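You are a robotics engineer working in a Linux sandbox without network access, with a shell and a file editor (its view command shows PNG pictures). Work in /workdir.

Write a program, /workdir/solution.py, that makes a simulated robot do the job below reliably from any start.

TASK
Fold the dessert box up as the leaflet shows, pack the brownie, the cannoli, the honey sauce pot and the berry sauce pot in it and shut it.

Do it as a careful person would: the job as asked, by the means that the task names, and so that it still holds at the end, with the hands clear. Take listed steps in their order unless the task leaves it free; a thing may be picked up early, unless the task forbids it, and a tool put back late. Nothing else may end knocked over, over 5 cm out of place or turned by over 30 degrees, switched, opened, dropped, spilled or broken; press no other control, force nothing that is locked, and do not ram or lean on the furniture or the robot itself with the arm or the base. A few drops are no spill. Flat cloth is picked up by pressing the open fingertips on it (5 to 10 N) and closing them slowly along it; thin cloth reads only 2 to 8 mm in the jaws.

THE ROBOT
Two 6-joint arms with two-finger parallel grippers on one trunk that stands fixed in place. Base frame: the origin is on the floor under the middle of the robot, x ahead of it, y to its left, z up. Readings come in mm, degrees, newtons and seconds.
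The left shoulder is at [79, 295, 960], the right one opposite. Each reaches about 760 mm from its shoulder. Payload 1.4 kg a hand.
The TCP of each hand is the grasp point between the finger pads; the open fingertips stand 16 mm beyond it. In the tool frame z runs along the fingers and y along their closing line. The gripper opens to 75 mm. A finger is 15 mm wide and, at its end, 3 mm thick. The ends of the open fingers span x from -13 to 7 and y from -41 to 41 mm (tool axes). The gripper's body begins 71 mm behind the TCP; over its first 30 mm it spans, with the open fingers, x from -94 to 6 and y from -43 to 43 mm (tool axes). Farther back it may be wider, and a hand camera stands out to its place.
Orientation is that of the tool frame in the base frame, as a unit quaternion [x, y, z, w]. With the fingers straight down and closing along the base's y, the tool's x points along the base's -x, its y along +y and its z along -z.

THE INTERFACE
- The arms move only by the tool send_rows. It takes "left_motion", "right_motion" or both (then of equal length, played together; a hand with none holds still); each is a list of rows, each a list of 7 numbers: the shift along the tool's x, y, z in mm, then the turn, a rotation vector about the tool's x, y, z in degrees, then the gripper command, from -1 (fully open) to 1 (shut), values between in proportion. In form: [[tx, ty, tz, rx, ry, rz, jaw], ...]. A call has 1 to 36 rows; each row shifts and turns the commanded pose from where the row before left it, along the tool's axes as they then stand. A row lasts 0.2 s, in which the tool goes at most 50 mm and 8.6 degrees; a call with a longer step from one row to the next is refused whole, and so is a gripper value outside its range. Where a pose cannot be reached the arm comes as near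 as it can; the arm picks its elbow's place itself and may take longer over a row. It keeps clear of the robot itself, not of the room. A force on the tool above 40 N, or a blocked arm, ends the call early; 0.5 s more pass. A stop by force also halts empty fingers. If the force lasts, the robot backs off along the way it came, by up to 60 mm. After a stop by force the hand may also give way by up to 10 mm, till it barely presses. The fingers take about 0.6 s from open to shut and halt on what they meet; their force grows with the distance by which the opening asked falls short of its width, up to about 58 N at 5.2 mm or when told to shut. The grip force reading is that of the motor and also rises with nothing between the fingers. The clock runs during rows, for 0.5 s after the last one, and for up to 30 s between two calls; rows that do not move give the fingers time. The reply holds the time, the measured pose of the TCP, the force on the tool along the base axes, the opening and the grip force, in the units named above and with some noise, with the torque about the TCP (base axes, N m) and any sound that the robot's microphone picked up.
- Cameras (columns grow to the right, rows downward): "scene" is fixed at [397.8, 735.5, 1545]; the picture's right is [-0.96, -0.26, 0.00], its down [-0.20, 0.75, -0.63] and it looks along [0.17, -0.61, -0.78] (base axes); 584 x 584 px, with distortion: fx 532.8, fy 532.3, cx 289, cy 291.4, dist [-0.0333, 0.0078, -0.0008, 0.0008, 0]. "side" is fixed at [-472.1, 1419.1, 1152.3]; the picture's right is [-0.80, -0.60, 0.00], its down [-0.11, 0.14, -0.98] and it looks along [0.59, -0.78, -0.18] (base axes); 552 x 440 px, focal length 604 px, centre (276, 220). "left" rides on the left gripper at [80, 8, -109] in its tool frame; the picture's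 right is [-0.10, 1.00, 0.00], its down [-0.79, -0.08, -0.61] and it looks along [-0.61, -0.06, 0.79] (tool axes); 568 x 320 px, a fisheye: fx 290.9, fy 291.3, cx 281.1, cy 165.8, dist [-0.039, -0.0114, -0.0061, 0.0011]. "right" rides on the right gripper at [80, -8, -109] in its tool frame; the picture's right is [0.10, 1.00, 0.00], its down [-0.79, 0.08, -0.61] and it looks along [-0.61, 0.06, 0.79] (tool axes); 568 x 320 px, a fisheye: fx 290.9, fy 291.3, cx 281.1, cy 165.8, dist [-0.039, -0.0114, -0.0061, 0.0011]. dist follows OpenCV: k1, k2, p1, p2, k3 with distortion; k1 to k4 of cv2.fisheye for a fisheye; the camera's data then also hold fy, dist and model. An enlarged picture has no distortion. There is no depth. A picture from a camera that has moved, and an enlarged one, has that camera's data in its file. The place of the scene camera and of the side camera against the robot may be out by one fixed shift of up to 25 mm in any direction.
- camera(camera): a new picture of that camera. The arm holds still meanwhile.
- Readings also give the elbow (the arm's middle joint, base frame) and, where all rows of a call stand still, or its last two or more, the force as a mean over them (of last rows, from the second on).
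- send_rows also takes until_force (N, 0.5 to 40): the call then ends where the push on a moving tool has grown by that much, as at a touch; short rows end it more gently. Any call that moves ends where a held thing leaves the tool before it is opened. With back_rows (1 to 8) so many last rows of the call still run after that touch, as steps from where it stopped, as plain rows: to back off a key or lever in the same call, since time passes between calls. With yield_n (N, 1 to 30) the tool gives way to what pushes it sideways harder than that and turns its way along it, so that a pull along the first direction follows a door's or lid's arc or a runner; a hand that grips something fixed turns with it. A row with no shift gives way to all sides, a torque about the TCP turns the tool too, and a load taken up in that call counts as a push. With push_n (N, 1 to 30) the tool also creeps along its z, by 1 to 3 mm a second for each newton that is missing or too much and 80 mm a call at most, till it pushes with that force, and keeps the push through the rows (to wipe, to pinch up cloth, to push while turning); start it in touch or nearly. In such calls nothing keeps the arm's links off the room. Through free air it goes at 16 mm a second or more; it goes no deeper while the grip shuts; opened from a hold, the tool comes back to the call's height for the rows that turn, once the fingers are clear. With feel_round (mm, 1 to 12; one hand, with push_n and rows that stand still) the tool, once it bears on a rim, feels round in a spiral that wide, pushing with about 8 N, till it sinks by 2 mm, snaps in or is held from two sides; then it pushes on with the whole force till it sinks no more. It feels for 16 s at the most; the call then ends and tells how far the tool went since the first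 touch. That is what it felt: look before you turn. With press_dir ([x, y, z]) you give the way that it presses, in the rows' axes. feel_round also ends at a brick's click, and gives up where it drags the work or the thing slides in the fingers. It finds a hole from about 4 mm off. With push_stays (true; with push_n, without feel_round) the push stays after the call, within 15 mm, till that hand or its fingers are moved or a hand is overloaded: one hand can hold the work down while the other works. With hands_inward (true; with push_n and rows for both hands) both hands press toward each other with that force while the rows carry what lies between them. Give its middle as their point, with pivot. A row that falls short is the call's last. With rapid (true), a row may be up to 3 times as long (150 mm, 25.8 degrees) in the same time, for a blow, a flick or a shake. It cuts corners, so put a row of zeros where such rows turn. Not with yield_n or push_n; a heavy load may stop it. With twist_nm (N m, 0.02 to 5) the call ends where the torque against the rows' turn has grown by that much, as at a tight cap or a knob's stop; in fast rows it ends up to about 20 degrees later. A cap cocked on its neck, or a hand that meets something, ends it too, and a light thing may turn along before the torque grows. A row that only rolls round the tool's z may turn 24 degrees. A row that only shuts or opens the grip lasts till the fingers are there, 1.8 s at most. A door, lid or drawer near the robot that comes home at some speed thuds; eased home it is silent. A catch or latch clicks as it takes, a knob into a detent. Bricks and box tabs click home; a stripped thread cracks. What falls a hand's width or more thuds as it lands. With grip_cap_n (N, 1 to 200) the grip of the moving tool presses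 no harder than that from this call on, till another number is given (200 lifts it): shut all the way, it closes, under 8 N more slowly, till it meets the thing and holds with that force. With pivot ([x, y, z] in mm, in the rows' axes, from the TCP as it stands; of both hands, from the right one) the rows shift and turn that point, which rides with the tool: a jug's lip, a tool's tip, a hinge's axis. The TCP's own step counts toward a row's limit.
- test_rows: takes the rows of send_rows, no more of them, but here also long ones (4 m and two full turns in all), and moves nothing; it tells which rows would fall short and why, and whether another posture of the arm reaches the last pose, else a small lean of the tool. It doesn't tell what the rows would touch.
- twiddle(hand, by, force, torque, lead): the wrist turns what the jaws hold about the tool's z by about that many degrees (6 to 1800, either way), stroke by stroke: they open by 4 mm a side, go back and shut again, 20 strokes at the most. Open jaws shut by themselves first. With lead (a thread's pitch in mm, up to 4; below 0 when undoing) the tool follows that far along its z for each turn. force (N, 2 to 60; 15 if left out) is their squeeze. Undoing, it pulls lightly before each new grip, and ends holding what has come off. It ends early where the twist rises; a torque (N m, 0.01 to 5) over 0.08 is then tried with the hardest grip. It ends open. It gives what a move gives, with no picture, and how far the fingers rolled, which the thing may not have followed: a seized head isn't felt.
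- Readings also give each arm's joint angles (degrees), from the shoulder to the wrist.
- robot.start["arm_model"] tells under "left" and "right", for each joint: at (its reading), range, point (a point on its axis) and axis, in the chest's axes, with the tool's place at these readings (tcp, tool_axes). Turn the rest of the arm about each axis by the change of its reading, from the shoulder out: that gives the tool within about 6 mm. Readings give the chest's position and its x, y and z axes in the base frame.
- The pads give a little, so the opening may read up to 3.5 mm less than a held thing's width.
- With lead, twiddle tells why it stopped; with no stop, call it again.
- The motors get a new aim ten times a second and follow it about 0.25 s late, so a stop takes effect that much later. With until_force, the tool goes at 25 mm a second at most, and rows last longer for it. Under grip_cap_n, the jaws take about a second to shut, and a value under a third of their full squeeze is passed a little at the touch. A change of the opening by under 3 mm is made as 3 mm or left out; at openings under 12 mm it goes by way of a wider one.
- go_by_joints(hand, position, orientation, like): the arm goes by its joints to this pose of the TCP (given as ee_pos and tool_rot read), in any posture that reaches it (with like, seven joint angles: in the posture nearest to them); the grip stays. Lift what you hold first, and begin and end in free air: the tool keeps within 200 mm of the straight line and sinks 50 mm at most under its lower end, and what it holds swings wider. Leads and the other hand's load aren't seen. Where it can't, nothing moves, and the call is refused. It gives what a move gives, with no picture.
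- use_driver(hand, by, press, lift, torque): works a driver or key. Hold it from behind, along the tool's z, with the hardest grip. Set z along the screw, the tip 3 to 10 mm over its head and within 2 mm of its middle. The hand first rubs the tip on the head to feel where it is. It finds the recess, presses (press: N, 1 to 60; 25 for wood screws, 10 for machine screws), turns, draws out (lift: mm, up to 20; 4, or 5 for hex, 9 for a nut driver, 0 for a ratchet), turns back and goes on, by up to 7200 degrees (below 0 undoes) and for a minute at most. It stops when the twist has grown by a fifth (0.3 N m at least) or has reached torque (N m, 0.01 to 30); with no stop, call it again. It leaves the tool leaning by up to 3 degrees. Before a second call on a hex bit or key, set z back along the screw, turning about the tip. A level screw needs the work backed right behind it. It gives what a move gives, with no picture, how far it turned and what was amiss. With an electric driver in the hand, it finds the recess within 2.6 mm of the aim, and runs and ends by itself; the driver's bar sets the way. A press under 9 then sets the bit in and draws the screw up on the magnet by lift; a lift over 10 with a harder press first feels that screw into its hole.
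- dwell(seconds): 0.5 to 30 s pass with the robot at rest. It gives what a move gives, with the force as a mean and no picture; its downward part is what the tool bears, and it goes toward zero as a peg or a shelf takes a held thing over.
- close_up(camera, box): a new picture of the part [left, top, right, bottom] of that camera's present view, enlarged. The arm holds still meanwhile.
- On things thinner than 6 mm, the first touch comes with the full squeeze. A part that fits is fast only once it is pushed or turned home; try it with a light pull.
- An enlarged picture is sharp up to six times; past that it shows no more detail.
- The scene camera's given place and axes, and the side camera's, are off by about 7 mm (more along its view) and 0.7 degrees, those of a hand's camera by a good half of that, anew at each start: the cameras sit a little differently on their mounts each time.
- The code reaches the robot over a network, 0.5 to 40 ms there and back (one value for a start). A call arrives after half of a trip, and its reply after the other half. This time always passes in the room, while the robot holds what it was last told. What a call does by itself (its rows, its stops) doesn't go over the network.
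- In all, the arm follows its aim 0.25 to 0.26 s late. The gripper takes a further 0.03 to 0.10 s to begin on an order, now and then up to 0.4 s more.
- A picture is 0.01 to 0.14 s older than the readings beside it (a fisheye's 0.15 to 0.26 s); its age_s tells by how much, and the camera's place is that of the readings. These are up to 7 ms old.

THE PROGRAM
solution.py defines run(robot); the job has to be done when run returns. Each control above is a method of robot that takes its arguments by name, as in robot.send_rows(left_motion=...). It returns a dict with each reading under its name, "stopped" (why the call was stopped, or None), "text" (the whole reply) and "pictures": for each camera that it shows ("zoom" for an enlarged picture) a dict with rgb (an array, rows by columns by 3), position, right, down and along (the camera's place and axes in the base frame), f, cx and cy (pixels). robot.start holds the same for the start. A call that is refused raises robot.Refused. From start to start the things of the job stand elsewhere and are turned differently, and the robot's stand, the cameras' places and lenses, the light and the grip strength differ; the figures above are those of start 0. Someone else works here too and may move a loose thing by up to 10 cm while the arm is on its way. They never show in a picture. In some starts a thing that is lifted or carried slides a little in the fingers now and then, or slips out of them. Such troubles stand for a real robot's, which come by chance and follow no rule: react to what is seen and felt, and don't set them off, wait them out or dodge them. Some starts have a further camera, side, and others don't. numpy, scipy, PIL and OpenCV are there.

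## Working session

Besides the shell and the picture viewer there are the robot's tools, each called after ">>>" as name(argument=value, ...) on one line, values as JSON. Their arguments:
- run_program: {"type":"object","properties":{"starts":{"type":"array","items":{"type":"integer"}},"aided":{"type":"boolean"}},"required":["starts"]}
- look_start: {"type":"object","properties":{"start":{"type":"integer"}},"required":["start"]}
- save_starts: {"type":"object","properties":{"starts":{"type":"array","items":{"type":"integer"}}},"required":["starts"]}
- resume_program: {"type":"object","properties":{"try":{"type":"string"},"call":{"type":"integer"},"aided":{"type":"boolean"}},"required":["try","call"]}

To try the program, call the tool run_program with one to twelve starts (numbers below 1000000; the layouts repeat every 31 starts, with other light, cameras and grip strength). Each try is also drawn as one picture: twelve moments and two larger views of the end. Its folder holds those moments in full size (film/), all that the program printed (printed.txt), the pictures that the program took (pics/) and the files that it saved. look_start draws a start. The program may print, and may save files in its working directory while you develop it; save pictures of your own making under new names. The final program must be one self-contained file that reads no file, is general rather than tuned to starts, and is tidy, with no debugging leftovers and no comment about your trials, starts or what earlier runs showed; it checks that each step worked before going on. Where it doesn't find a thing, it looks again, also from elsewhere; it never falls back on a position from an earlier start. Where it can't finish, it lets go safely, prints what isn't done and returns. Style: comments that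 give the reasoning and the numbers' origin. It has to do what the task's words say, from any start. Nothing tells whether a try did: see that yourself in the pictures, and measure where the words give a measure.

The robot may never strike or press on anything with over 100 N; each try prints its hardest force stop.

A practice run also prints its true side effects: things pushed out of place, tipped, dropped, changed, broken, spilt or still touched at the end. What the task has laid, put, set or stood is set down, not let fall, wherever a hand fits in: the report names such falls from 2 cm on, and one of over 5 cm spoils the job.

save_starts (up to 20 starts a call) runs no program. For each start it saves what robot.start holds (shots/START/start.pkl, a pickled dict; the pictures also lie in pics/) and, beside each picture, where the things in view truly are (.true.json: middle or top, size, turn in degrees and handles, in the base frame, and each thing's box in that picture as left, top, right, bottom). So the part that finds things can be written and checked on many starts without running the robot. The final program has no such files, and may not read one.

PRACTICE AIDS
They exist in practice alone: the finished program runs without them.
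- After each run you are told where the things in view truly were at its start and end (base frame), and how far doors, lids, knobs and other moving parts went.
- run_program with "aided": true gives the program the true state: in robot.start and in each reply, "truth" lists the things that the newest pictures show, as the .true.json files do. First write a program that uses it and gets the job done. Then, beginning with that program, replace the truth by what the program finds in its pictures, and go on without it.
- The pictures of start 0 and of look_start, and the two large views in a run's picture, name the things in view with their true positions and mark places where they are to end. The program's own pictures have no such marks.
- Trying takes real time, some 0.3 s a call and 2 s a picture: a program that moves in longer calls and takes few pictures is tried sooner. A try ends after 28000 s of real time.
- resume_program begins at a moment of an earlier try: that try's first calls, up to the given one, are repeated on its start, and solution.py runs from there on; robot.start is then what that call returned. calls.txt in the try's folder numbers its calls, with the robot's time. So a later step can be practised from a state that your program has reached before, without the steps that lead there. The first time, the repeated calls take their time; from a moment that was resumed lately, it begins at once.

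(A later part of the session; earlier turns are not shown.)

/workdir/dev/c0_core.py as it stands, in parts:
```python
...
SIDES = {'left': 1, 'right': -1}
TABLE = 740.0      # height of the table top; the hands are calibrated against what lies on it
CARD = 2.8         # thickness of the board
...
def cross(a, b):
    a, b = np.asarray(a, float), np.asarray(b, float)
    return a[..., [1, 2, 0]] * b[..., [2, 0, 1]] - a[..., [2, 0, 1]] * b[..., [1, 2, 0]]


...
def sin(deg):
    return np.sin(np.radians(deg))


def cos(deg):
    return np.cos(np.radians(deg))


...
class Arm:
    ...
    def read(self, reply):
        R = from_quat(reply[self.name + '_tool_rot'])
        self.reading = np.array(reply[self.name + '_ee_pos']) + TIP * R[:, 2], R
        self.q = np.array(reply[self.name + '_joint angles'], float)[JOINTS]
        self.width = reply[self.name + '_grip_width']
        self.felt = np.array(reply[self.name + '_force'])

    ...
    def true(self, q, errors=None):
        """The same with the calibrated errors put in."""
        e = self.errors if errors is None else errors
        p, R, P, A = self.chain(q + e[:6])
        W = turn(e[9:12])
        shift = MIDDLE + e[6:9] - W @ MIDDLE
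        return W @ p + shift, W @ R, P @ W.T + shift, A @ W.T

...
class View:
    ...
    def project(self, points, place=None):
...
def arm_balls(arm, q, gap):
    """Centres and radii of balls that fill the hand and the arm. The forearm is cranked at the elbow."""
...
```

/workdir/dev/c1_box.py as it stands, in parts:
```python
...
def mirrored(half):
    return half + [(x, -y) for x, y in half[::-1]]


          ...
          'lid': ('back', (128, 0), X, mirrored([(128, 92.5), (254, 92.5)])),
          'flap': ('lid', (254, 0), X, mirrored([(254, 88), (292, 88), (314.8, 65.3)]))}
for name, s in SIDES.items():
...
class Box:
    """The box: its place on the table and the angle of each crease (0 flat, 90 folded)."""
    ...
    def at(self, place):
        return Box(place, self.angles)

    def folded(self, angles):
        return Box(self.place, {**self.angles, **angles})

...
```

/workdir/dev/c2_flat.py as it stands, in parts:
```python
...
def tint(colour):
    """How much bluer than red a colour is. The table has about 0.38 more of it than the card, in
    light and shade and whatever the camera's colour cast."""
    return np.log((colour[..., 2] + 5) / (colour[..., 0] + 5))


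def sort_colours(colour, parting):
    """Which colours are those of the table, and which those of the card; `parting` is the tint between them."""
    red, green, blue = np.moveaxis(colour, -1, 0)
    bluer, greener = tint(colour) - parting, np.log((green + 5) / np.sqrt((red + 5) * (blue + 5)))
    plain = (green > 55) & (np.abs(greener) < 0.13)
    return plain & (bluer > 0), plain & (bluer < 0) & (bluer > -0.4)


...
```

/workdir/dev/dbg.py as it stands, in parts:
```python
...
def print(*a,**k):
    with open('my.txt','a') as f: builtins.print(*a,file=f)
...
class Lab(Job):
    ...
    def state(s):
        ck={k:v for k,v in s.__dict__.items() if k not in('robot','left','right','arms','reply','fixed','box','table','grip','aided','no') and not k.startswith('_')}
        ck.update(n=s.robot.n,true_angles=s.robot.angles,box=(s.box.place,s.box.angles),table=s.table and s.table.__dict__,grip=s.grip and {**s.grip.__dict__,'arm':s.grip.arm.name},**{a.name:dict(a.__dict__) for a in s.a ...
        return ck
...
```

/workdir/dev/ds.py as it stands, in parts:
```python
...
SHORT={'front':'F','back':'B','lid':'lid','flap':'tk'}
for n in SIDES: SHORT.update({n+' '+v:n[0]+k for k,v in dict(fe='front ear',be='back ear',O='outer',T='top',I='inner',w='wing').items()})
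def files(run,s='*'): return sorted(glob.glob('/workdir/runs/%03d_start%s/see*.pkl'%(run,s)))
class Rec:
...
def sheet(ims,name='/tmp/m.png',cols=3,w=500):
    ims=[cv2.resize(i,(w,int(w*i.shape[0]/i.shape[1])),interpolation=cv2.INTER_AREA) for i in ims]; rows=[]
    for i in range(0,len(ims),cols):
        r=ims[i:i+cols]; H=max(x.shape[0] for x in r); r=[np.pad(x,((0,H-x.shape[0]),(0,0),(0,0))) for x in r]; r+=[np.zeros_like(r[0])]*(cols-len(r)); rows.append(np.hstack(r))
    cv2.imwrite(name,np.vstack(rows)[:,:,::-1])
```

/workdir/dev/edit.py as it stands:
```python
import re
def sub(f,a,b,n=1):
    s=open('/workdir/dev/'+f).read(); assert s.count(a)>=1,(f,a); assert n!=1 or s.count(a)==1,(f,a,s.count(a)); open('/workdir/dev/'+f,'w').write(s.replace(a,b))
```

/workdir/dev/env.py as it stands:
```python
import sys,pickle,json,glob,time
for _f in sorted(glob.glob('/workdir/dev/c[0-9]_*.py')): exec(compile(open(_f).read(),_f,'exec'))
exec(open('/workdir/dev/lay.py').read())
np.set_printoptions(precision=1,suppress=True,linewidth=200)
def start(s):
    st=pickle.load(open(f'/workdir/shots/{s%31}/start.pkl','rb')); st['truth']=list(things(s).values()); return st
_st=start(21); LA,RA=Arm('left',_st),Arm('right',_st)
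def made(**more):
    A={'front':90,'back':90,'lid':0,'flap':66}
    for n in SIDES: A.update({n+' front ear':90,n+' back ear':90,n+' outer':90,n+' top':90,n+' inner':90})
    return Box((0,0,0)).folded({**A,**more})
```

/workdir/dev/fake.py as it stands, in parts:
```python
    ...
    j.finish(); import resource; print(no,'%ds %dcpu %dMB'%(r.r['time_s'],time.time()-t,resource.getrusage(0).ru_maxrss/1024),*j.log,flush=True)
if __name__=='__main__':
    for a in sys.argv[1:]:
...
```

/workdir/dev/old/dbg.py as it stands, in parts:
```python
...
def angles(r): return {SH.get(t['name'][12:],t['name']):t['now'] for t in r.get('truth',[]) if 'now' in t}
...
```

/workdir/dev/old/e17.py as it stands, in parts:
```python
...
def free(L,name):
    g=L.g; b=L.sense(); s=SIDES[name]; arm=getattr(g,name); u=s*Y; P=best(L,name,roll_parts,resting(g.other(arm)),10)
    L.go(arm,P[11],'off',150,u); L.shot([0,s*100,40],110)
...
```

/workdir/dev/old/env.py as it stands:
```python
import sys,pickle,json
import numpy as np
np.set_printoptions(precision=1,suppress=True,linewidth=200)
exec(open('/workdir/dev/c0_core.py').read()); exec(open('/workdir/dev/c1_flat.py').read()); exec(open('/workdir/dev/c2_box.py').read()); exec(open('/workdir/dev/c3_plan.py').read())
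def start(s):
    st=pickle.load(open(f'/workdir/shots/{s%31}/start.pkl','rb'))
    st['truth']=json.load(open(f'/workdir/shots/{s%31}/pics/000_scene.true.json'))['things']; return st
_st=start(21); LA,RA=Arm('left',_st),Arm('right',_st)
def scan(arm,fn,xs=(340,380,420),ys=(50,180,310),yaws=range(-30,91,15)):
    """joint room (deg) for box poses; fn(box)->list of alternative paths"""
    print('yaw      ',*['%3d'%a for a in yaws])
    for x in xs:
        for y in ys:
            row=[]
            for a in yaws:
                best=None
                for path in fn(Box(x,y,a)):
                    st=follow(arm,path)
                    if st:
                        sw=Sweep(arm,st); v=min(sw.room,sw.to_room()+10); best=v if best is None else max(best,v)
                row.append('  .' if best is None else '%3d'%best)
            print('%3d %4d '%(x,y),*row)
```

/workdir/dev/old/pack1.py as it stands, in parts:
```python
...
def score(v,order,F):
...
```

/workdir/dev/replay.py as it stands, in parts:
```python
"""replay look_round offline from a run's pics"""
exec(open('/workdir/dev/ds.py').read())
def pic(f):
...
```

View /tmp/m.png

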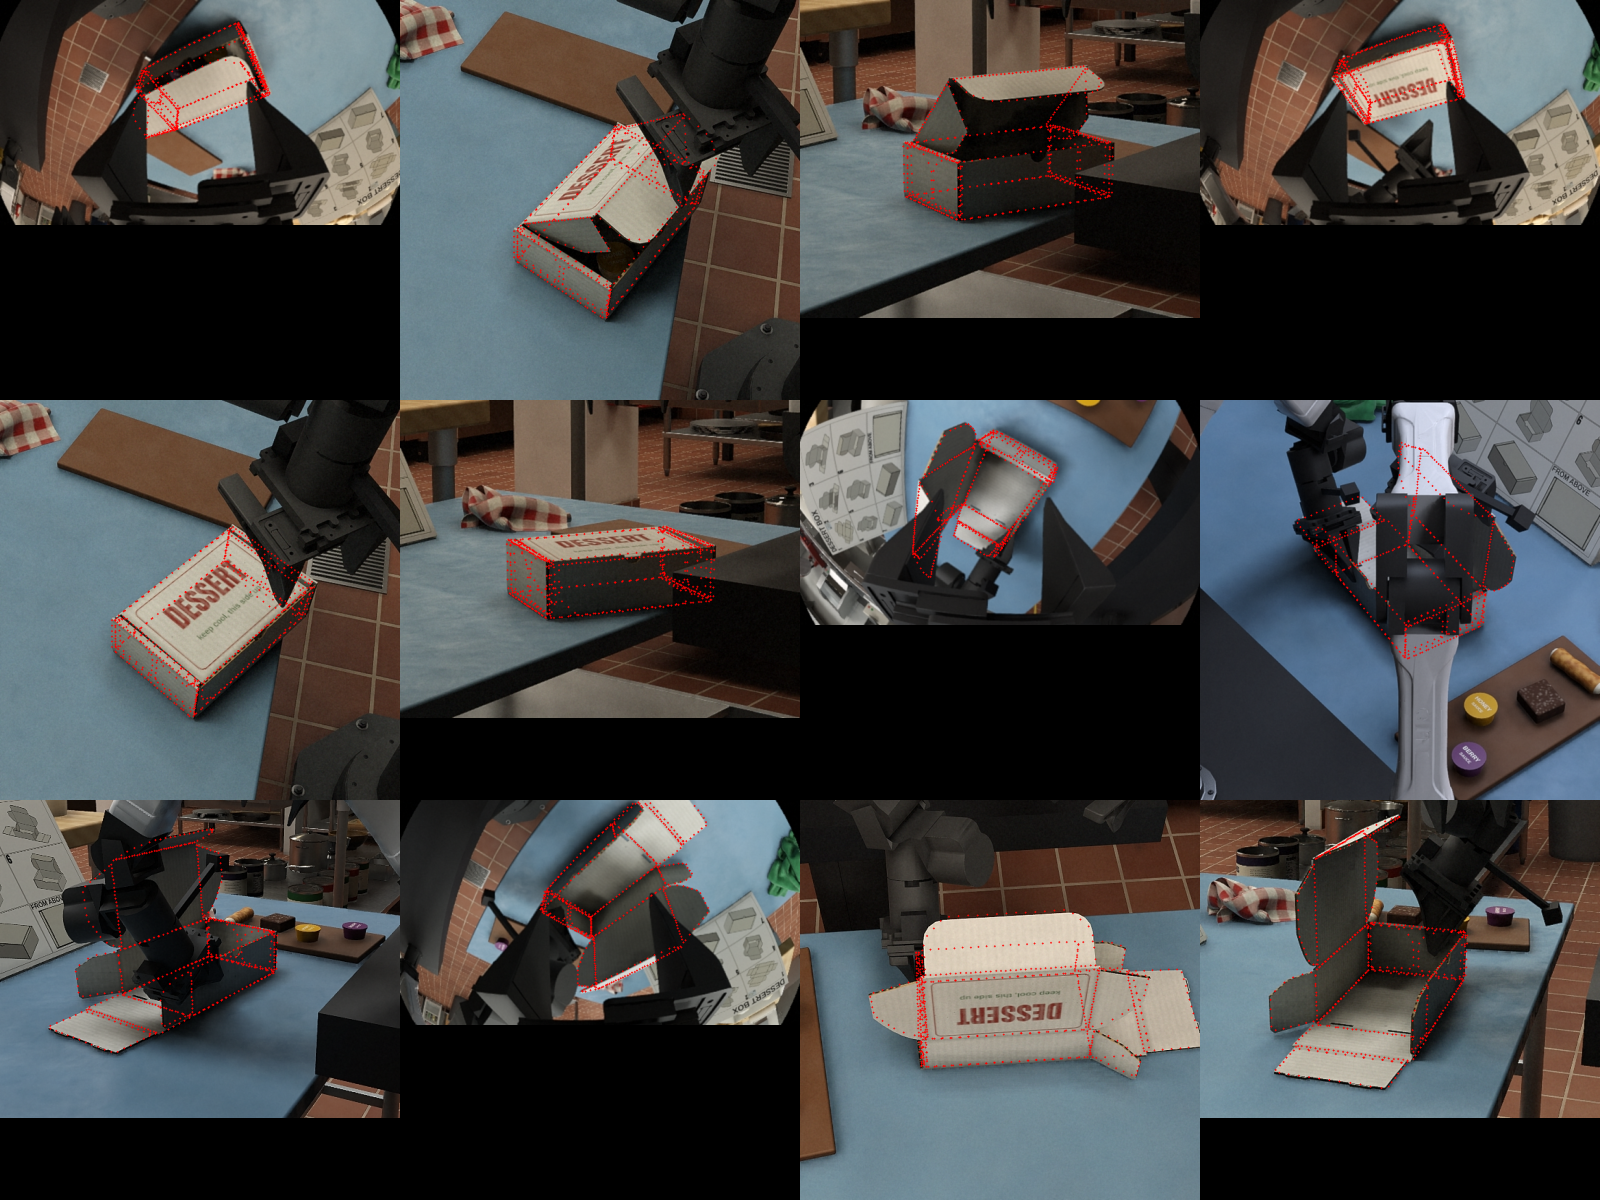

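```bash
cd /workdir; export OMP_NUM_THREADS=1 OPENBLAS_NUM_THREADS=1; python3 - <<'E'
exec(open('/workdir/dev/edit.py').read())
sub('c1_box.py',"mirrored([(254, 88), (292, 88), (314.8, 65.3)])","mirrored([(254, 88), (292, 88), (308, 81.3), (314.8, 65.3)])")
E
cat > dev/c2_gfit.py <<'E'


# ---------------------------------------------------------------- seeing the folded box

def outline_strokes():
    """The panels' outlines in strokes of about 10 mm that run anticlockwise: the panel of each, its
    two ends, and what it counts. A crease shows less than a cut edge, and belongs to its child."""
    strokes = []
    for index, (name, (*_, outline)) in enumerate(PANELS.items()):
        ring = cv2.convexHull(np.float32(outline))[:, 0]
        for a, b in zip(ring, np.roll(ring, -1, 0)):
            creases = [key for key, (parent, point, out, _) in PANELS.items()
                       if parent and name in (key, parent) and np.abs((np.array([a, b]) - point) @ out[:2]).max() < 1]
            points = np.linspace([*a, CARD / 2], [*b, CARD / 2], max(2, round(np.linalg.norm(b - a) / 10) + 1))
            strokes += [(index, pair, 0.6 if creases else 1) for pair in zip(points, points[1:]) if creases in ([], [name])]
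    return map(np.array, zip(*strokes))


OWNER, STROKES, WORTH = outline_strokes()
CORNERS = np.array([[(*ring[min(i, len(ring) - 1)], CARD / 2) for i in range(8)]
                    for ring in (cv2.convexHull(np.float32(panel[3]))[:, 0] for panel in PANELS.values())])
WAYS = 16       # directions into which edges are sorted
CHANCE = 0.3    # edge strength (0 to 1) from which on a stroke counts for the model and not against it
# How far the creases go, by the last word of their names. The top of a side wall is too narrow to be seen.
RANGES = {'front': (0, 100), 'back': (0, 115), 'lid': (-40, 95), 'flap': (0, 120), 'ear': (-60, 120), 'wing': (-20, 130),
          'outer': (0, 95), 'inner': (-55, 125)}


class Shape:
    """The strokes, corners and normals of a box's panels in space."""

    def __init__(self, box):
        R, t = map(np.array, zip(*map(box.frame, PANELS)))
        self.strokes = STROKES @ R[OWNER].transpose(0, 2, 1) + t[OWNER, None]
        self.middles, self.normals = self.strokes.mean(1), R[:, :, 2]
        self.corners = CORNERS @ R.transpose(0, 2, 1) + t[:, None]

    def seen_from(self, eye):
        """Whether each stroke is in sight, and whether it is its panel's upper face that shows."""
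        rays = self.corners - eye
        far = (self.normals * rays[:, 0]).sum(1)
        sides = cross(rays, np.roll(rays, -1, 1)) * np.sign(far)[:, None, None]
        towards = (self.middles - eye).T
        within = (sides.transpose(1, 0, 2) @ towards).min(0) > -1e-6
        behind = (self.normals * np.sign(far)[:, None]) @ towards > np.abs(far)[:, None] + 0.8 * CARD
        return ~(within & behind).any(0), far[OWNER] < 0


class Evidence:
    """What one picture says: where card ends in an edge of each direction, where the table is bare,
    and how far away the arms block the view."""

    def __init__(self, view, parting, balls):
        self.view, self.doubt = view, 2.5 if view.fisheye else 1.0     # how far it may be shifted, in pixels
        height, width = view.rgb.shape[:2]
        level = np.log(view.smooth + 12)
        gx, gy = (cv2.Sobel(level, cv2.CV_32F, *d) for d in ((1, 0), (0, 1)))
        xx, xy, yy = (cv2.GaussianBlur(v.sum(2), (0, 0), 1.2) for v in (gx * gx, gx * gy, gy * gy))
        scale = cv2.dilate(xx + yy, np.ones((7, 7))) + 6 * np.median((xx + yy)[view.smooth[..., 1] > 20])
        red, green, blue = np.moveaxis(level, -1, 0)
        bluer, greener = tint(view.smooth) - parting, green - (red + blue) / 2
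        card = np.clip((0.06 - bluer) / 0.06, 0, 1) * np.clip((bluer + 0.62) / 0.12, 0, 1) * np.clip((0.2 - np.abs(greener)) / 0.08, 0, 1)
        self.bare = cv2.erode(np.float32(sort_colours(view.smooth, parting + 0.05)[0]), np.ones((7, 7)))
        self.sharp = np.empty((WAYS, height, width), np.float32)
        for way, angle in enumerate(np.arange(WAYS) * 360 / WAYS):
            beside = cv2.warpAffine(card, np.float32([[1, 0, -4 * sin(angle)], [0, 1, 4 * cos(angle)]]), (width, height))
            self.sharp[way] = np.maximum(0, (yy - xx) * cos(2 * angle) - 2 * xy * sin(2 * angle)) / scale * (0.3 + 0.7 * beside)
        self.broad = np.array([cv2.GaussianBlur(cv2.dilate(edges, np.ones((5, 5))), (0, 0), 1.5) for edges in self.sharp])
        self.free = np.full((height, width), np.inf, np.float32)
        centres, radii = balls
        far = np.linalg.norm(centres - view.p, axis=1)
        for i in np.argsort(-far):
            if (centres[i] - view.p) @ view.R[:, 2] > 1.2 * radii[i]:
                cv2.circle(self.free, np.int32(view.project(centres[i])).tolist(), int(view.f[0] * (radii[i] + 5) / far[i]), far[i], -1)

    def trace(self, shape):
        """Each stroke's run in the picture, turned so that the card lies to its left; which of the
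        WAYS that is; and what the stroke counts, which is nothing where the box hides it."""
        in_sight, upper = shape.seen_from(self.view.p)
        pixels = self.view.project(shape.strokes)
        run = (pixels[:, 1] - pixels[:, 0]) * np.where(upper, 1, -1)[:, None]
        way = np.int32(np.round(np.arctan2(run[:, 1], run[:, 0]) * WAYS / (2 * np.pi))) % WAYS
        return run, way, WORTH * in_sight * np.minimum(np.hypot(*run.T) / 10, 1)

    def look_up(self, points):
        """Row and column of points, and whether the arms and the picture's rim leave them in view."""
        pixels = self.view.project(points)
        inside = self.view.inside(pixels, 8)
        column, row = np.moveaxis(np.int32(pixels + 0.5) * inside[..., None], -1, 0)
        return row, column, inside & (self.free[row, column] > np.linalg.norm(points - self.view.p, axis=-1))

    def votes(self, points, way, weight):
        """For strokes that lie on edges; against those that do not, and those that lie on bare table."""
        row, column, shown = self.look_up(points)
        return (shown * (weight * (self.broad[way, row, column] - CHANCE) - 0.5 * self.bare[row, column])).sum(-1)

    def match(self, shape, reach):
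        """The edges within reach of the strokes: which strokes, the edges' places and normals, and their weights."""
        run, way, weight = self.trace(shape)
        row, column, shown = self.look_up(shape.middles)
        which = np.flatnonzero(shown * weight > 0.2)
        across = run[which, ::-1] * [-1, 1] / np.hypot(*run[which].T)[:, None]
        steps = np.arange(-reach, reach + 0.1, 0.5)
        line = self.view.project(shape.middles[which])[:, None] + across[:, None] * steps[:, None]
        strength = map_coordinates(self.sharp, [way[which, None] + 0 * line[..., 0], line[..., 1], line[..., 0]], order=1)
        best = (strength * np.exp(-0.5 * (steps / reach) ** 2)).argmax(1)
        i = np.arange(len(which))
        return which, line[i, best], across, weight[which] * np.maximum(strength[i, best] - CHANCE, 0)


def lead_of(scores, apart):
    """By how much the best score leads those that are marked as far from it."""
    return scores.max() - scores[apart].max(initial=-np.inf)


def seek_place(evidence, box, moved, reach):
    """The best place within reach (mm), by the low panels that have not moved, and its lead."""
    def steady(name):
        return name is None or name not in moved and steady(PANELS[name][0])
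    use = np.array([steady(name) for name in PANELS])[OWNER] & (Shape(box).middles[:, 2] < TABLE + 75)
    line, turns = np.arange(-reach, reach + 1, 4), np.arange(-(reach // 6), reach // 6 + 1) * 2
    shifts, scores = np.array([(x, y, 0) for x in line for y in line]), []
    for yaw in turns:
        shape = Shape(box.at(box.place + yaw * Z))
        scores.append(sum(e.votes(shape.middles[use] + shifts[:, None], *(v[use] for v in e.trace(shape)[1:])) for e in evidence))
    changes, scores = (shifts + turns[:, None, None] * Z).reshape(-1, 3), np.ravel(scores)
    best = changes[(scores - 2 * np.log1p(((changes / [8, 8, 3]) ** 2).sum(1))).argmax()]
    apart = (((changes - best) / [10, 10, 5]) ** 2).sum(1) > 1
    return box.at(box.place + best), scores[~apart].max() - scores[apart].max()


def seek_angles(evidence, box, expected, trials):
    """The best of these sets of angles, and its lead over those that differ by 20 degrees. What
    is expected has a start of two strokes, so that it stands where nothing can be seen."""
    names = list(trials[0])
    values = np.array([[trial[name] for name in names] for trial in trials])
    scores = np.array([sum(e.votes(shape.middles, *e.trace(shape)[1:]) for e in evidence)
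                       for shape in (Shape(box.folded(trial)) for trial in trials)])
    off = np.linalg.norm(values - [expected[name] for name in names], axis=1)
    best = (scores + 2 / (1 + (off / 12) ** 2)).argmax()
    apart = np.abs(values - values[best]).max(1) > 20
    return box.folded(trials[best]), scores[~apart].max() - scores[apart].max(initial=-np.inf)


def refine(evidence, box, creases):
    """Draw the place and these creases to the nearest edges; each picture may shift a little."""
    count = 3 + len(creases)
    doubt = np.r_[5, 5, 2, [5] * len(creases), np.repeat([e.doubt for e in evidence], 2)]

    def changed(x):
        return Box(box.place + x[:3], {**box.angles, **{name: box.angles[name] + d for name, d in zip(creases, x[3:])}})
    x = np.zeros(len(doubt))
    for reach in (6, 3):
        matches = [e.match(Shape(changed(x)), reach) for e in evidence]

        def misses(x):
            middles = Shape(changed(x)).middles
            return np.concatenate([x / doubt] + [((e.view.project(middles[which]) + shift - found) * across).sum(1) * np.sqrt(weight) / 2
                                                 for e, shift, (which, found, across, weight) in zip(evidence, x[count:].reshape(-1, 2), matches)])
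        x = least_squares(misses, x, x_scale=doubt, loss='soft_l1', f_scale=0.5, max_nfev=4, diff_step=None).x
    return changed(x)


def fit_box(evidence, box, moved, loose, reach=28):
    """Fit the box to the pictures. The `moved` creases may be anywhere, the `loose` ones have at most
    crept. Also gives the leads of what was sought: how sure it is."""
    expected, leads = box.angles, {}
    box, leads['place'] = seek_place(evidence, box, moved, reach)
    for name in (name for name in PANELS if name in loose and 'top' not in name):
        low, high = RANGES[name.split()[-1]]
        if name not in moved:
            trials = [{name: box.angles[name] + d} for d in range(-18, 19, 3)]
        elif 'outer' in name:
            inner = name.replace('outer', 'inner')
            trials = [{name: a, name.replace('outer', 'top'): min(b, 55), inner: max(b - 55, 0)} for a in range(0, 91, 9) for b in range(0, 181, 15)]
        else:
            trials = [{name: a} for a in np.r_[expected[name], low:high:3 if name in ('back', 'lid') else 5]]
        box, lead = seek_angles(evidence, box, expected, trials)
        if name in moved:
            leads[name] = lead
    return refine(evidence, box, loose), leads
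E
cat > dev/ev.py <<'E'
"""ev.py run views starts... : evaluate the box fit.  views: letters s(cene) d(side) h(and)"""
exec(open('/workdir/dev/ds.py').read())
def evid(r,kinds):
    st=r.state; g=st['grip'] and st['grip']['arm']
    bs=[arm_balls(a,a.q,a.width) for a in r.arms.values()]; balls=np.vstack([b[0] for b in bs]),np.concatenate([b[1] for b in bs])
    vs=[v for v in r.views if {'scene':'s','side':'d'}.get(v.name,'h') in kinds and v.name in st['parting'] and v.name!=g and not (v.name in SIDES and r.arms[v.name].force.any())]
    return [Evidence(v,st['parting'][v.name],balls) for v in vs]
def sets(r):
    L=r.state['locked']; fixed={n+' '+p for n in L for p in('outer','top','inner','front ear','back ear')}|({'front','back'} if L else set())
    moved=[c for c in r.creases if c not in fixed]
    loose=[c for c in PANELS if c!='floor' and c not in fixed and (c in moved or abs(r.prior.angles[c])>3 or c=='lid' and r.prior.angles['back']>20)]
    return moved,loose
def errs(r,b,names):
    out={}
    for c in names:
        if r.age.get(c,99)>6 or 'top' in c: continue
        d=b.angles[c]-r.true.angles[c]
        if 'inner' in c: t=c.replace('inner','top'); d+=b.angles[t]-r.true.angles[t]
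        out[c]=d
    return out
if __name__=='__main__':
    run,kinds=int(sys.argv[1]),sys.argv[2]; res=[]
    for s in sys.argv[3:]:
        for f in files(run,s):
            if pickle.load(open(f,'rb'))['kind']!='sense': continue
            r=Rec(f); t=time.process_time(); E=evid(r,kinds)
            if not E: continue
            moved,loose=sets(r); b,leads=fit_box(E,r.prior,moved,loose); d=b.place-r.true.place; e=errs(r,b,loose)
            res.append(dict(tag=r.tag,f=f,d=d,e=e,leads=leads,moved=moved,t=time.process_time()-t,box=(b.place,b.angles),off=r.true.place-r.prior.place,true=r.true.angles,n=len(E)))
    pickle.dump(res,open('/tmp/ev_%s_%s.pkl'%(kinds,sys.argv[3]),'wb'))
E
cat > dev/evs.py <<'E'
import pickle,glob,sys,numpy as np
np.set_printoptions(precision=1,suppress=True,linewidth=200)
S={'front':'F','back':'B','lid':'lid','flap':'tk','place':'P'}
for n in ('left','right'): S.update({n+' '+v:n[0]+k for k,v in dict(fe='front ear',be='back ear',O='outer',T='top',I='inner',w='wing').items()})
res=sum([pickle.load(open(f,'rb')) for f in sorted(glob.glob('/tmp/ev_%s_*.pkl'%sys.argv[1]))],[])
d=np.array([r['d'] for r in res]); print(len(res),'cpu %.1f'%np.mean([r['t'] for r in res]),'place 50/90/99',np.percentile(np.hypot(d[:,0],d[:,1]),[50,90,99]),np.percentile(abs(d[:,2]),[50,90,99]))
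by={}
for r in res:
    for c,v in r['e'].items(): by.setdefault(S[c].lstrip('lr') if c!='lid' else c,[]).append(v)
print(' '.join('%s:%.1f/%.1f/%.0f'%(k,*np.percentile(np.abs(v),[50,90,100])) for k,v in by.items()))
lim=float(sys.argv[2]) if len(sys.argv)>2 else 12; sure=float(sys.argv[3]) if len(sys.argv)>3 else -99
print('sure',sum(min(r['leads'].values())>sure for r in res))
for r in res:
    bad={c:v for c,v in r['e'].items() if abs(v)>lim}
    if min(r['leads'].values())>sure and (bad or np.hypot(*r['d'][:2])>lim/2 or abs(r['d'][2])>lim/5):
        print(r['tag'],r['d'].round(),'P%.0f'%r['leads']['place'],'off',r['off'].round(),' '.join('%s=%.0f%+.0f%s'%(S[c],r['true'][c],v,'(%.0f)'%r['leads'][c] if c in r['leads'] else '') for c,v in bad.items()))
E
time python3 dev/ev.py 68 sdh 0; python3 dev/evs.py sdh; cat /tmp/fake_all.txt | cut -c1-250
```

```text
47 cpu 0.7 place 50/90/99 [1.7 2.7 3.7] [0.5 0.8 1.1]
F:0.8/2.2/3 tk:0.8/3.3/23 B:0.7/2.2/5 lid:0.9/4.4/7 be:1.6/10.1/14 w:1.1/2.7/19 fe:3.8/8.3/114 O:1.2/45.2/91 I:6.3/28.6/33
sure 47
068/0:018 [-1.  0. -0.] P6 off [0. 1. 0.] rO=0+91(2) rI=-0+33(0)
068/0:019 [ 0.  0. -0.] P4 off [-3. -0. -1.] rO=48+45(3) rI=0+31(3)
068/0:024 [-1. -0. -1.] P16 off [ 1. -0. -1.] rbe=89+14(2)
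068/0:031 [-2. -0. -1.] P17 off [-2.  1.  1.] lfe=90-114(0) lO=84-34(16)
068/0:033 [-2.  0. -0.] P15 off [-1. -6. -1.] lbe=97-12(0)
068/0:054 [-2.  3. -0.] P29 off [-8.  5. -8.] tk=88+23(5) lw=102-19
0 632s 61cpu 136MB [raise_front -2] tf(430,166,50):-3/5 n22 L bw(430,166,50):-3/5 n8 [raise_back -3] rw(420,315,-4):14/44 n19 L L rw(410,150,5):11/32 n4 R pb(445,130,39):11/25 n7 R rw(435,110,-14):20/23 n3 L L ll(435,170,-20):11/35 n28
1 618s 32cpu 147MB tf(385,186,50):15/30 n5 rw(435,315,-16):6/96 n18 L L rw(425,130,11):8/32 n59 R pb(370,110,33):19/28 n4 R rw(435,110,-20):20/31 n2 L L
2 610s 28cpu 157MB tf(385,186,50):15/27 n4 rw(420,295,-4):15/105 n26 L L rw(410,130,5):11/51 n2 R pb(430,90,33):20/28 n5 R rw(435,110,-20):19/43 n2 L L
3 584s 15cpu 167MB rw(420,235,2):14/92 n6 [bring -5] R L R pb(415,70,15):20/60 n2 R L ll(435,110,-20):11/116 n2
  FAKE travel right ['travel', 'lift_side'] [ 40.  -3. 296.]
  FAKE travel right ['travel', 'shut_lid'] [-1. 41. 99.]
4 625s 67cpu 177MB tf(370,246,50):9/34 n20 rw(390,335,-4):2/78 n25 L L rw(390,335,-4):2/78 n1 rw(390,335,-4):2/78 n1 rw(425,190,17):7/37 n44 lw(410,150,4):19/31 n4 R pb(355,170,33):14/36 n6 R rw(435,150,-8):20/23 n4 R L ll(435,150,-8):-2/23 n60 [shut
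5 607s 16cpu 187MB tf(385,146,50):12/60 n2 R rw(420,215,-4):15/116 n2 R L lw(410,90,4):19/132 n5 R R L ll(435,110,-20):11/135 n2
6 634s 28cpu 187MB tf(355,186,56):11/21 n5 L rw(390,315,-4):11/106 n15 L L rw(410,130,5):11/30 n2 R pb(415,110,39):20/22 n4 R rw(435,130,-20):19/37 n4 L L
real	0m34.588s
user	0m33.974s
sys	0m0.488s
```

```bash
cd /workdir; export OMP_NUM_THREADS=1 OPENBLAS_NUM_THREADS=1; rm /tmp/ev_*; time python3 dev/ev.py 68 sdh 21 6 1 14 24 19 0 3 9 12 17 28; python3 dev/evs.py sdh
```

```text
319 cpu 0.7 place 50/90/99 [1.1 2.2 3.3] [0.3 0.7 1.2]
F:1.0/2.4/13 tk:0.5/1.7/23 B:0.7/2.0/92 lid:0.9/2.6/7 be:1.5/4.9/138 fe:1.2/7.6/118 O:0.7/3.3/91 I:1.1/10.6/171 w:1.1/2.6/19
sure 319
068/6:016 [3. 0. 0.] P12 off [2. 2. 1.] rfe=90+14(2)
068/1:010 [2. 1. 0.] P42 off [ 2. -2. -0.] lbe=-43+14
068/1:016 [ 1. -1.  1.] P7 off [2. 2. 0.] rI=70+39(1)
068/1:017 [ 1. -0. -0.] P13 off [7. 3. 2.] rI=70+24(2)
068/1:018 [ 1. -1. -0.] P8 off [10.  5.  1.] rI=108-44(-0)
068/1:020 [ 2. -1.  0.] P7 off [5. 6. 1.] rI=109-17(2)
068/24:014 [ 2. -0. -0.] P5 off [0. 0. 0.] rbe=-46+138(-0)
068/24:016 [ 0. -1. -1.] P1 off [2. 2. 1.] rfe=88-89(3) rI=0+55(-2)
068/24:019 [ 1. -3. -1.] P10 off [4. 3. 1.] rbe=90-20(1) rI=65-46(-1)
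068/24:020 [ 1. -1.  0.] P12 off [8. 7. 2.] rO=72-24(5)
068/24:022 [ 1. -1. -0.] P22 off [22. 18.  4.] rbe=80+12(4)
068/24:023 [ 2. -1. -1.] P18 off [ 1. -7. -1.] F=82+13
068/24:024 [ 2. -0. -0.] P10 off [-0.  0. -1.] rfe=83-86(2) rO=48-46(3)
068/24:026 [ 1.  0. -0.] P13 off [-20. -16.  -5.] rfe=119-118(1)
068/24:027 [ 1.  0. -0.] P28 off [-1. -5. -2.] rfe=88+14
068/24:028 [ 2. -0. -1.] P16 off [1. 1. 1.] rO=48-37(3)
068/24:029 [ 1.  0. -1.] P41 off [-1. -0. -1.] rO=12+16
068/0:018 [-1.  0. -0.] P6 off [0. 1. 0.] rO=0+91(2) rI=-0+33(0)
068/0:019 [ 0.  0. -0.] P4 off [-3. -0. -1.] rO=48+45(3) rI=0+31(3)
068/0:024 [-1. -0. -1.] P16 off [ 1. -0. -1.] rbe=89+14(2)
068/0:031 [-2. -0. -1.] P17 off [-2.  1.  1.] lfe=90-114(0) lO=84-34(16)
068/0:033 [-2.  0. -0.] P15 off [-1. -6. -1.] lbe=97-12(0)
068/0:054 [-2.  3. -0.] P29 off [-8.  5. -8.] tk=88+23(5) lw=102-19
068/9:025 [-1.  1. -1.] P10 off [0. 0. 0.] lI=-0+171(5)
068/12:019 [ 1.  1. -1.] P13 off [0. 0. 0.] rO=-0+21(6) rI=0+167(7)
068/12:020 [ 1.  2. -1.] P13 off [0. 0. 0.] rO=0+21(6) rI=0+169(7)
068/17:010 [ 0. -0.  0.] P16 off [ 2. -1.  1.] B=-0+87(57)
068/17:011 [ 1. -1. -0.] P24 off [ 2. -1.  1.] B=-0+92(68)
068/17:012 [ 0. -0.  0.] P23 off [ 1. -5.  1.] B=-0+92(81)
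068/28:020 [-0.  0. -0.] P21 off [10.  8.  0.] rI=109-33(1)
real	3m58.916s
user	3m55.490s
sys	0m1.424s
```

```bash
cd /workdir; export OMP_NUM_THREADS=1 OPENBLAS_NUM_THREADS=1; cat > dev/evv.py <<'E'
"""evv.py kinds tags...  draw estimate (green; yellow = arm-hidden) and truth (red)"""
import sys; _a=sys.argv; __name__='x'
exec(open('/workdir/dev/ev.py').read())
ims=[]
for tag in _a[2:]:
    run,rest=tag.split('/'); s,n=rest.split(':'); r=Rec('/workdir/runs/%03d_start%s/see%03d.pkl'%(int(run),s,int(n))); E=evid(r,_a[1]); moved,loose=sets(r); b,leads=fit_box(E,r.prior,moved,loose)
    for e in E:
        sh=Shape(b); px=e.view.project(np.vstack([sh.middles,Shape(r.true).middles])); px=px[e.view.inside(px)]
        if not len(px): continue
        c=(px.min(0)+px.max(0))/2; h=(px.max(0)-px.min(0)).max()/2+15; k=200/h
        im=cv2.warpAffine((255*(e.view.rgb/255)**0.7).astype(np.uint8),np.float32([[k,0,200-k*c[0]],[0,k,200-k*c[1]]]),(400,400))
        for box,col in((r.true,(255,0,0)),(b,(0,255,0))):
            sh=Shape(box); w=e.trace(sh)[2]; shown=e.look_up(sh.middles)[2]
            for p,ww,ss in zip(e.view.project(sh.middles),w,shown):
                if ww>0 and (ss or box is b): cv2.circle(im,np.int32((p-c)*k+200).tolist(),1,col if ss else (0,0,255),-1)
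        cv2.putText(im,tag,(4,14),0,0.5,(255,255,0),1); ims.append(im)
sheet(ims,cols=4,w=400)
E
python3 dev/evv.py sdh 68/0:18 68/0:19 68/9:25 68/12:19 68/17:10 68/24:24 68/0:31
```

```text
(no output)
```

View /tmp/m.png

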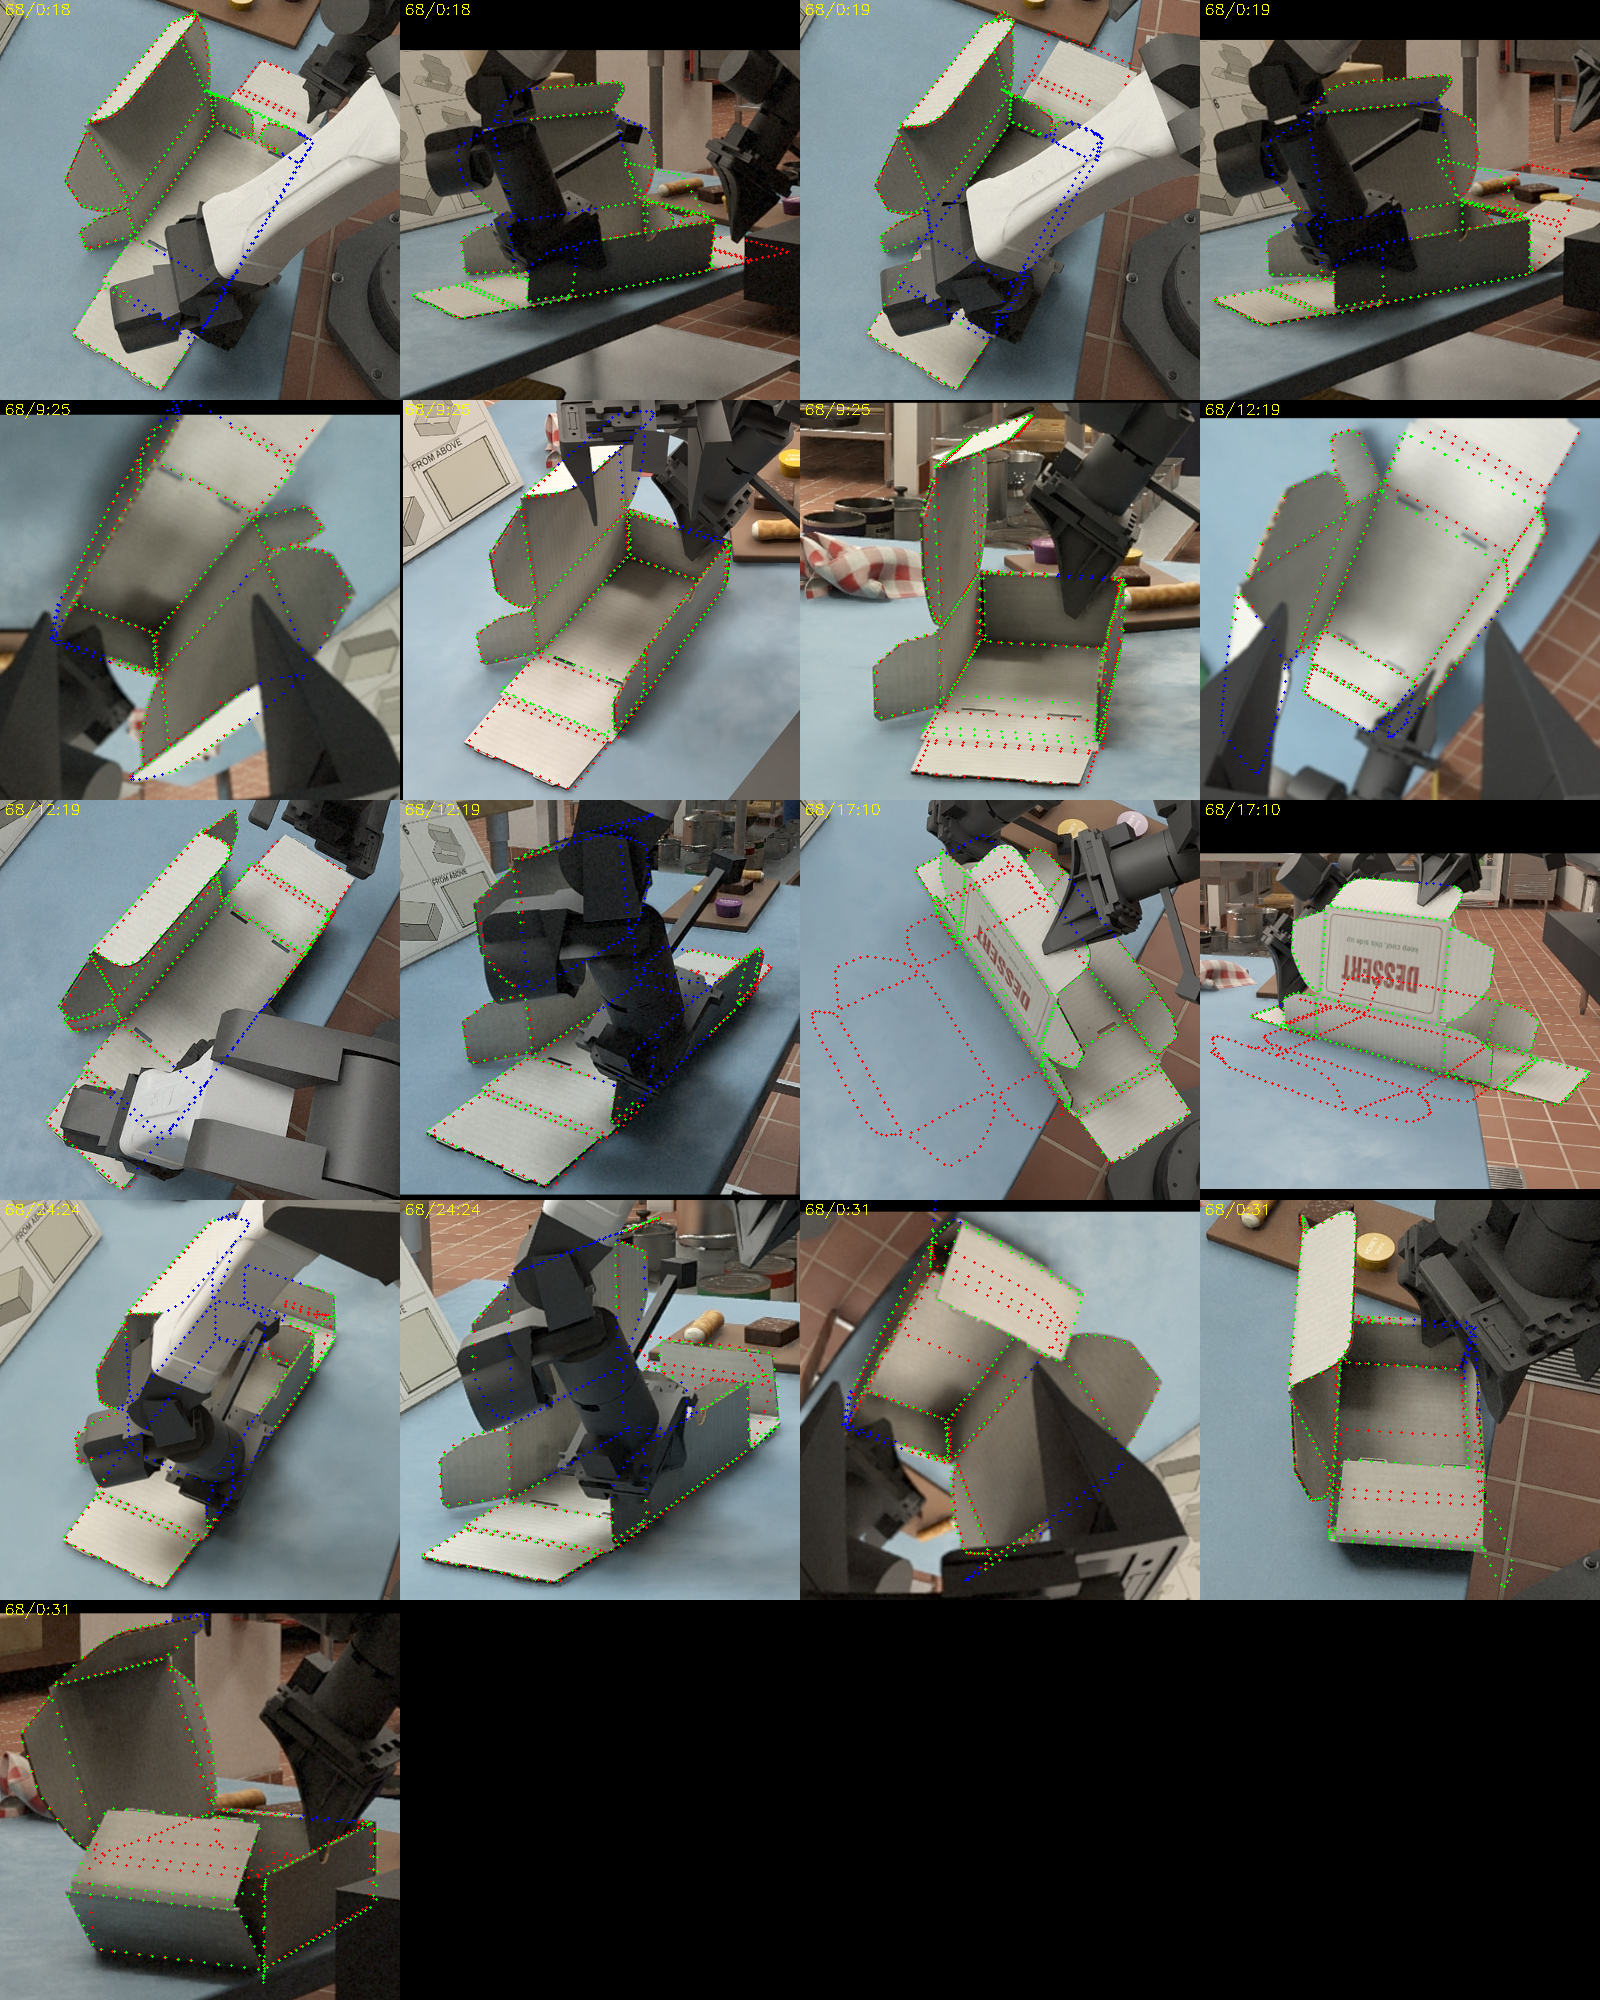

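```bash
cd /workdir; export OMP_NUM_THREADS=1 OPENBLAS_NUM_THREADS=1; python3 - <<'E'
exec(open('/workdir/dev/edit.py').read())
f='c2_gfit.py'
sub(f,"""int(view.f[0] * (radii[i] + 5) / far[i]), far[i], -1)
""","""int(view.f[0] * (radii[i] + 5) / far[i]), far[i], -1)
        lit = np.clip((view.smooth.max(2) - 45) / 45, 0, 1)     # in deep shade, colours tell nothing
        self.cover = cv2.resize((2 * card - 1) * lit * np.isinf(self.free), None, fx=0.25, fy=0.25, interpolation=cv2.INTER_AREA)
""")
sub(f,"""    def match(self, shape, reach):""","""    def score(self, shape):
        \"\"\"The strokes' votes, and one more for each 500 pixels of card that the box covers.\"\"\"
        mask = np.zeros(self.cover.shape, np.uint8)
        for corners in np.int32(np.clip(4 * (self.view.project(shape.corners) - 1.5), -1e5, 1e5)):
            cv2.fillConvexPoly(mask, corners, 1, shift=4)
        return self.votes(shape.middles, *self.trace(shape)[1:]) + (self.cover * mask).sum() * 16 / 500

    def match(self, shape, reach):""")
sub(f,"""    scores = np.array([sum(e.votes(shape.middles, *e.trace(shape)[1:]) for e in evidence)
                       for shape in (Shape(box.folded(trial)) for trial in trials)])
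""","""    scores = np.array([sum(e.score(shape) for e in evidence) for shape in (Shape(box.folded(trial)) for trial in trials)])
""")
sub(f,"for b in range(0, 181, 15)]","for b in range(0, min(166, 31 + 2 * a), 10)]")
E
cat /tmp/fake_all.txt | grep -c cpu;  grep -i 'failed\|FAKE\|Error' /tmp/fake_all.txt | cut -c1-330
cat > dev/ev2.sh <<'E'
#!/bin/bash
# ev2.sh run kinds lim sure
cd /workdir; export OMP_NUM_THREADS=1 OPENBLAS_NUM_THREADS=1; rm -f /tmp/ev_$2_*
S=($(ls -d runs/$(printf %03d $1)_start* | sed 's/.*start//')); h=$(( ${#S[@]} / 2 ))
python3 dev/ev.py $1 $2 ${S[@]:0:$h} & python3 dev/ev.py $1 $2 ${S[@]:$h}; wait; python3 dev/evs.py $2 $3 $4
E
chmod +x dev/ev2.sh; dev/ev2.sh 68 sdh
```

```text
18
  FAKE travel right ['travel', 'lift_side'] [ 40.  -3. 296.]
  FAKE travel right ['travel', 'shut_lid'] [-1. 41. 99.]
319 cpu 0.8 place 50/90/99 [1.1 2.3 3.3] [0.3 0.7 1.2]
F:1.0/2.4/13 tk:0.5/1.8/23 B:0.7/2.0/92 lid:1.0/2.6/7 be:1.5/4.8/138 w:1.0/2.6/19 fe:1.2/7.6/117 O:0.7/3.2/34 I:1.1/5.4/44
sure 319
068/0:019 [ 0.  0. -0.] P4 off [-3. -0. -1.] rO=48-26(11)
068/0:024 [-1. -0. -1.] P16 off [ 1. -0. -1.] rbe=89+14(2)
068/0:031 [-2.  0. -1.] P17 off [-2.  1.  1.] lfe=90-24(0) lO=84-34(9)
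068/0:033 [-2.  1. -0.] P15 off [-1. -6. -1.] lbe=97-12(0)
068/0:054 [-2.  3. -0.] P29 off [-8.  5. -8.] tk=88+23(5) lw=102-19
068/1:016 [ 1. -1.  1.] P7 off [2. 2. 0.] rI=70+39(1)
068/1:017 [ 1. -0. -0.] P13 off [7. 3. 2.] rI=70+24(2)
068/1:018 [ 1. -1. -0.] P8 off [10.  5.  1.] rI=108-44(-0)
068/1:020 [ 2. -1.  0.] P7 off [5. 6. 1.] rI=109-17(2)
068/17:010 [ 0. -0.  0.] P16 off [ 2. -1.  1.] B=-0+87(67)
068/17:011 [ 1. -1. -0.] P24 off [ 2. -1.  1.] B=-0+92(80)
068/17:012 [ 0. -0.  0.] P23 off [ 1. -5.  1.] B=-0+92(92)
068/21:014 [-1.  1. -0.] P4 off [ 4. 10.  1.] rO=48+13(1)
068/24:014 [ 2. -0. -0.] P5 off [0. 0. 0.] rbe=-46+138(-0)
068/24:016 [ 1. -1. -1.] P1 off [2. 2. 1.] rfe=88-90(3)
068/24:019 [ 1. -2. -0.] P10 off [4. 3. 1.] rbe=90-20(1)
068/24:020 [ 1. -1.  0.] P12 off [8. 7. 2.] rO=72-24(14)
068/24:022 [ 1. -1. -0.] P22 off [22. 18.  4.] rbe=80+12(4)
068/24:023 [ 2. -1. -1.] P18 off [ 1. -7. -1.] F=82+13
068/24:024 [ 1. -0. -0.] P10 off [-0.  0. -1.] rfe=83-85(4) rO=48+29(0) rI=71-25(5)
068/24:026 [ 1.  0. -0.] P13 off [-20. -16.  -5.] rfe=119-117(1) rO=12+13(0)
068/24:027 [ 1.  0. -0.] P28 off [-1. -5. -2.] rfe=88+14
068/24:028 [ 2. -0. -1.] P16 off [1. 1. 1.] rO=48-34(10)
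068/24:029 [ 1.  0. -1.] P41 off [-1. -0. -1.] rO=12+16
068/28:020 [-0.  0. -0.] P21 off [10.  8.  0.] rI=109-33(1)
068/6:016 [3. 0. 0.] P12 off [2. 2. 1.] rfe=90+14(2)
```

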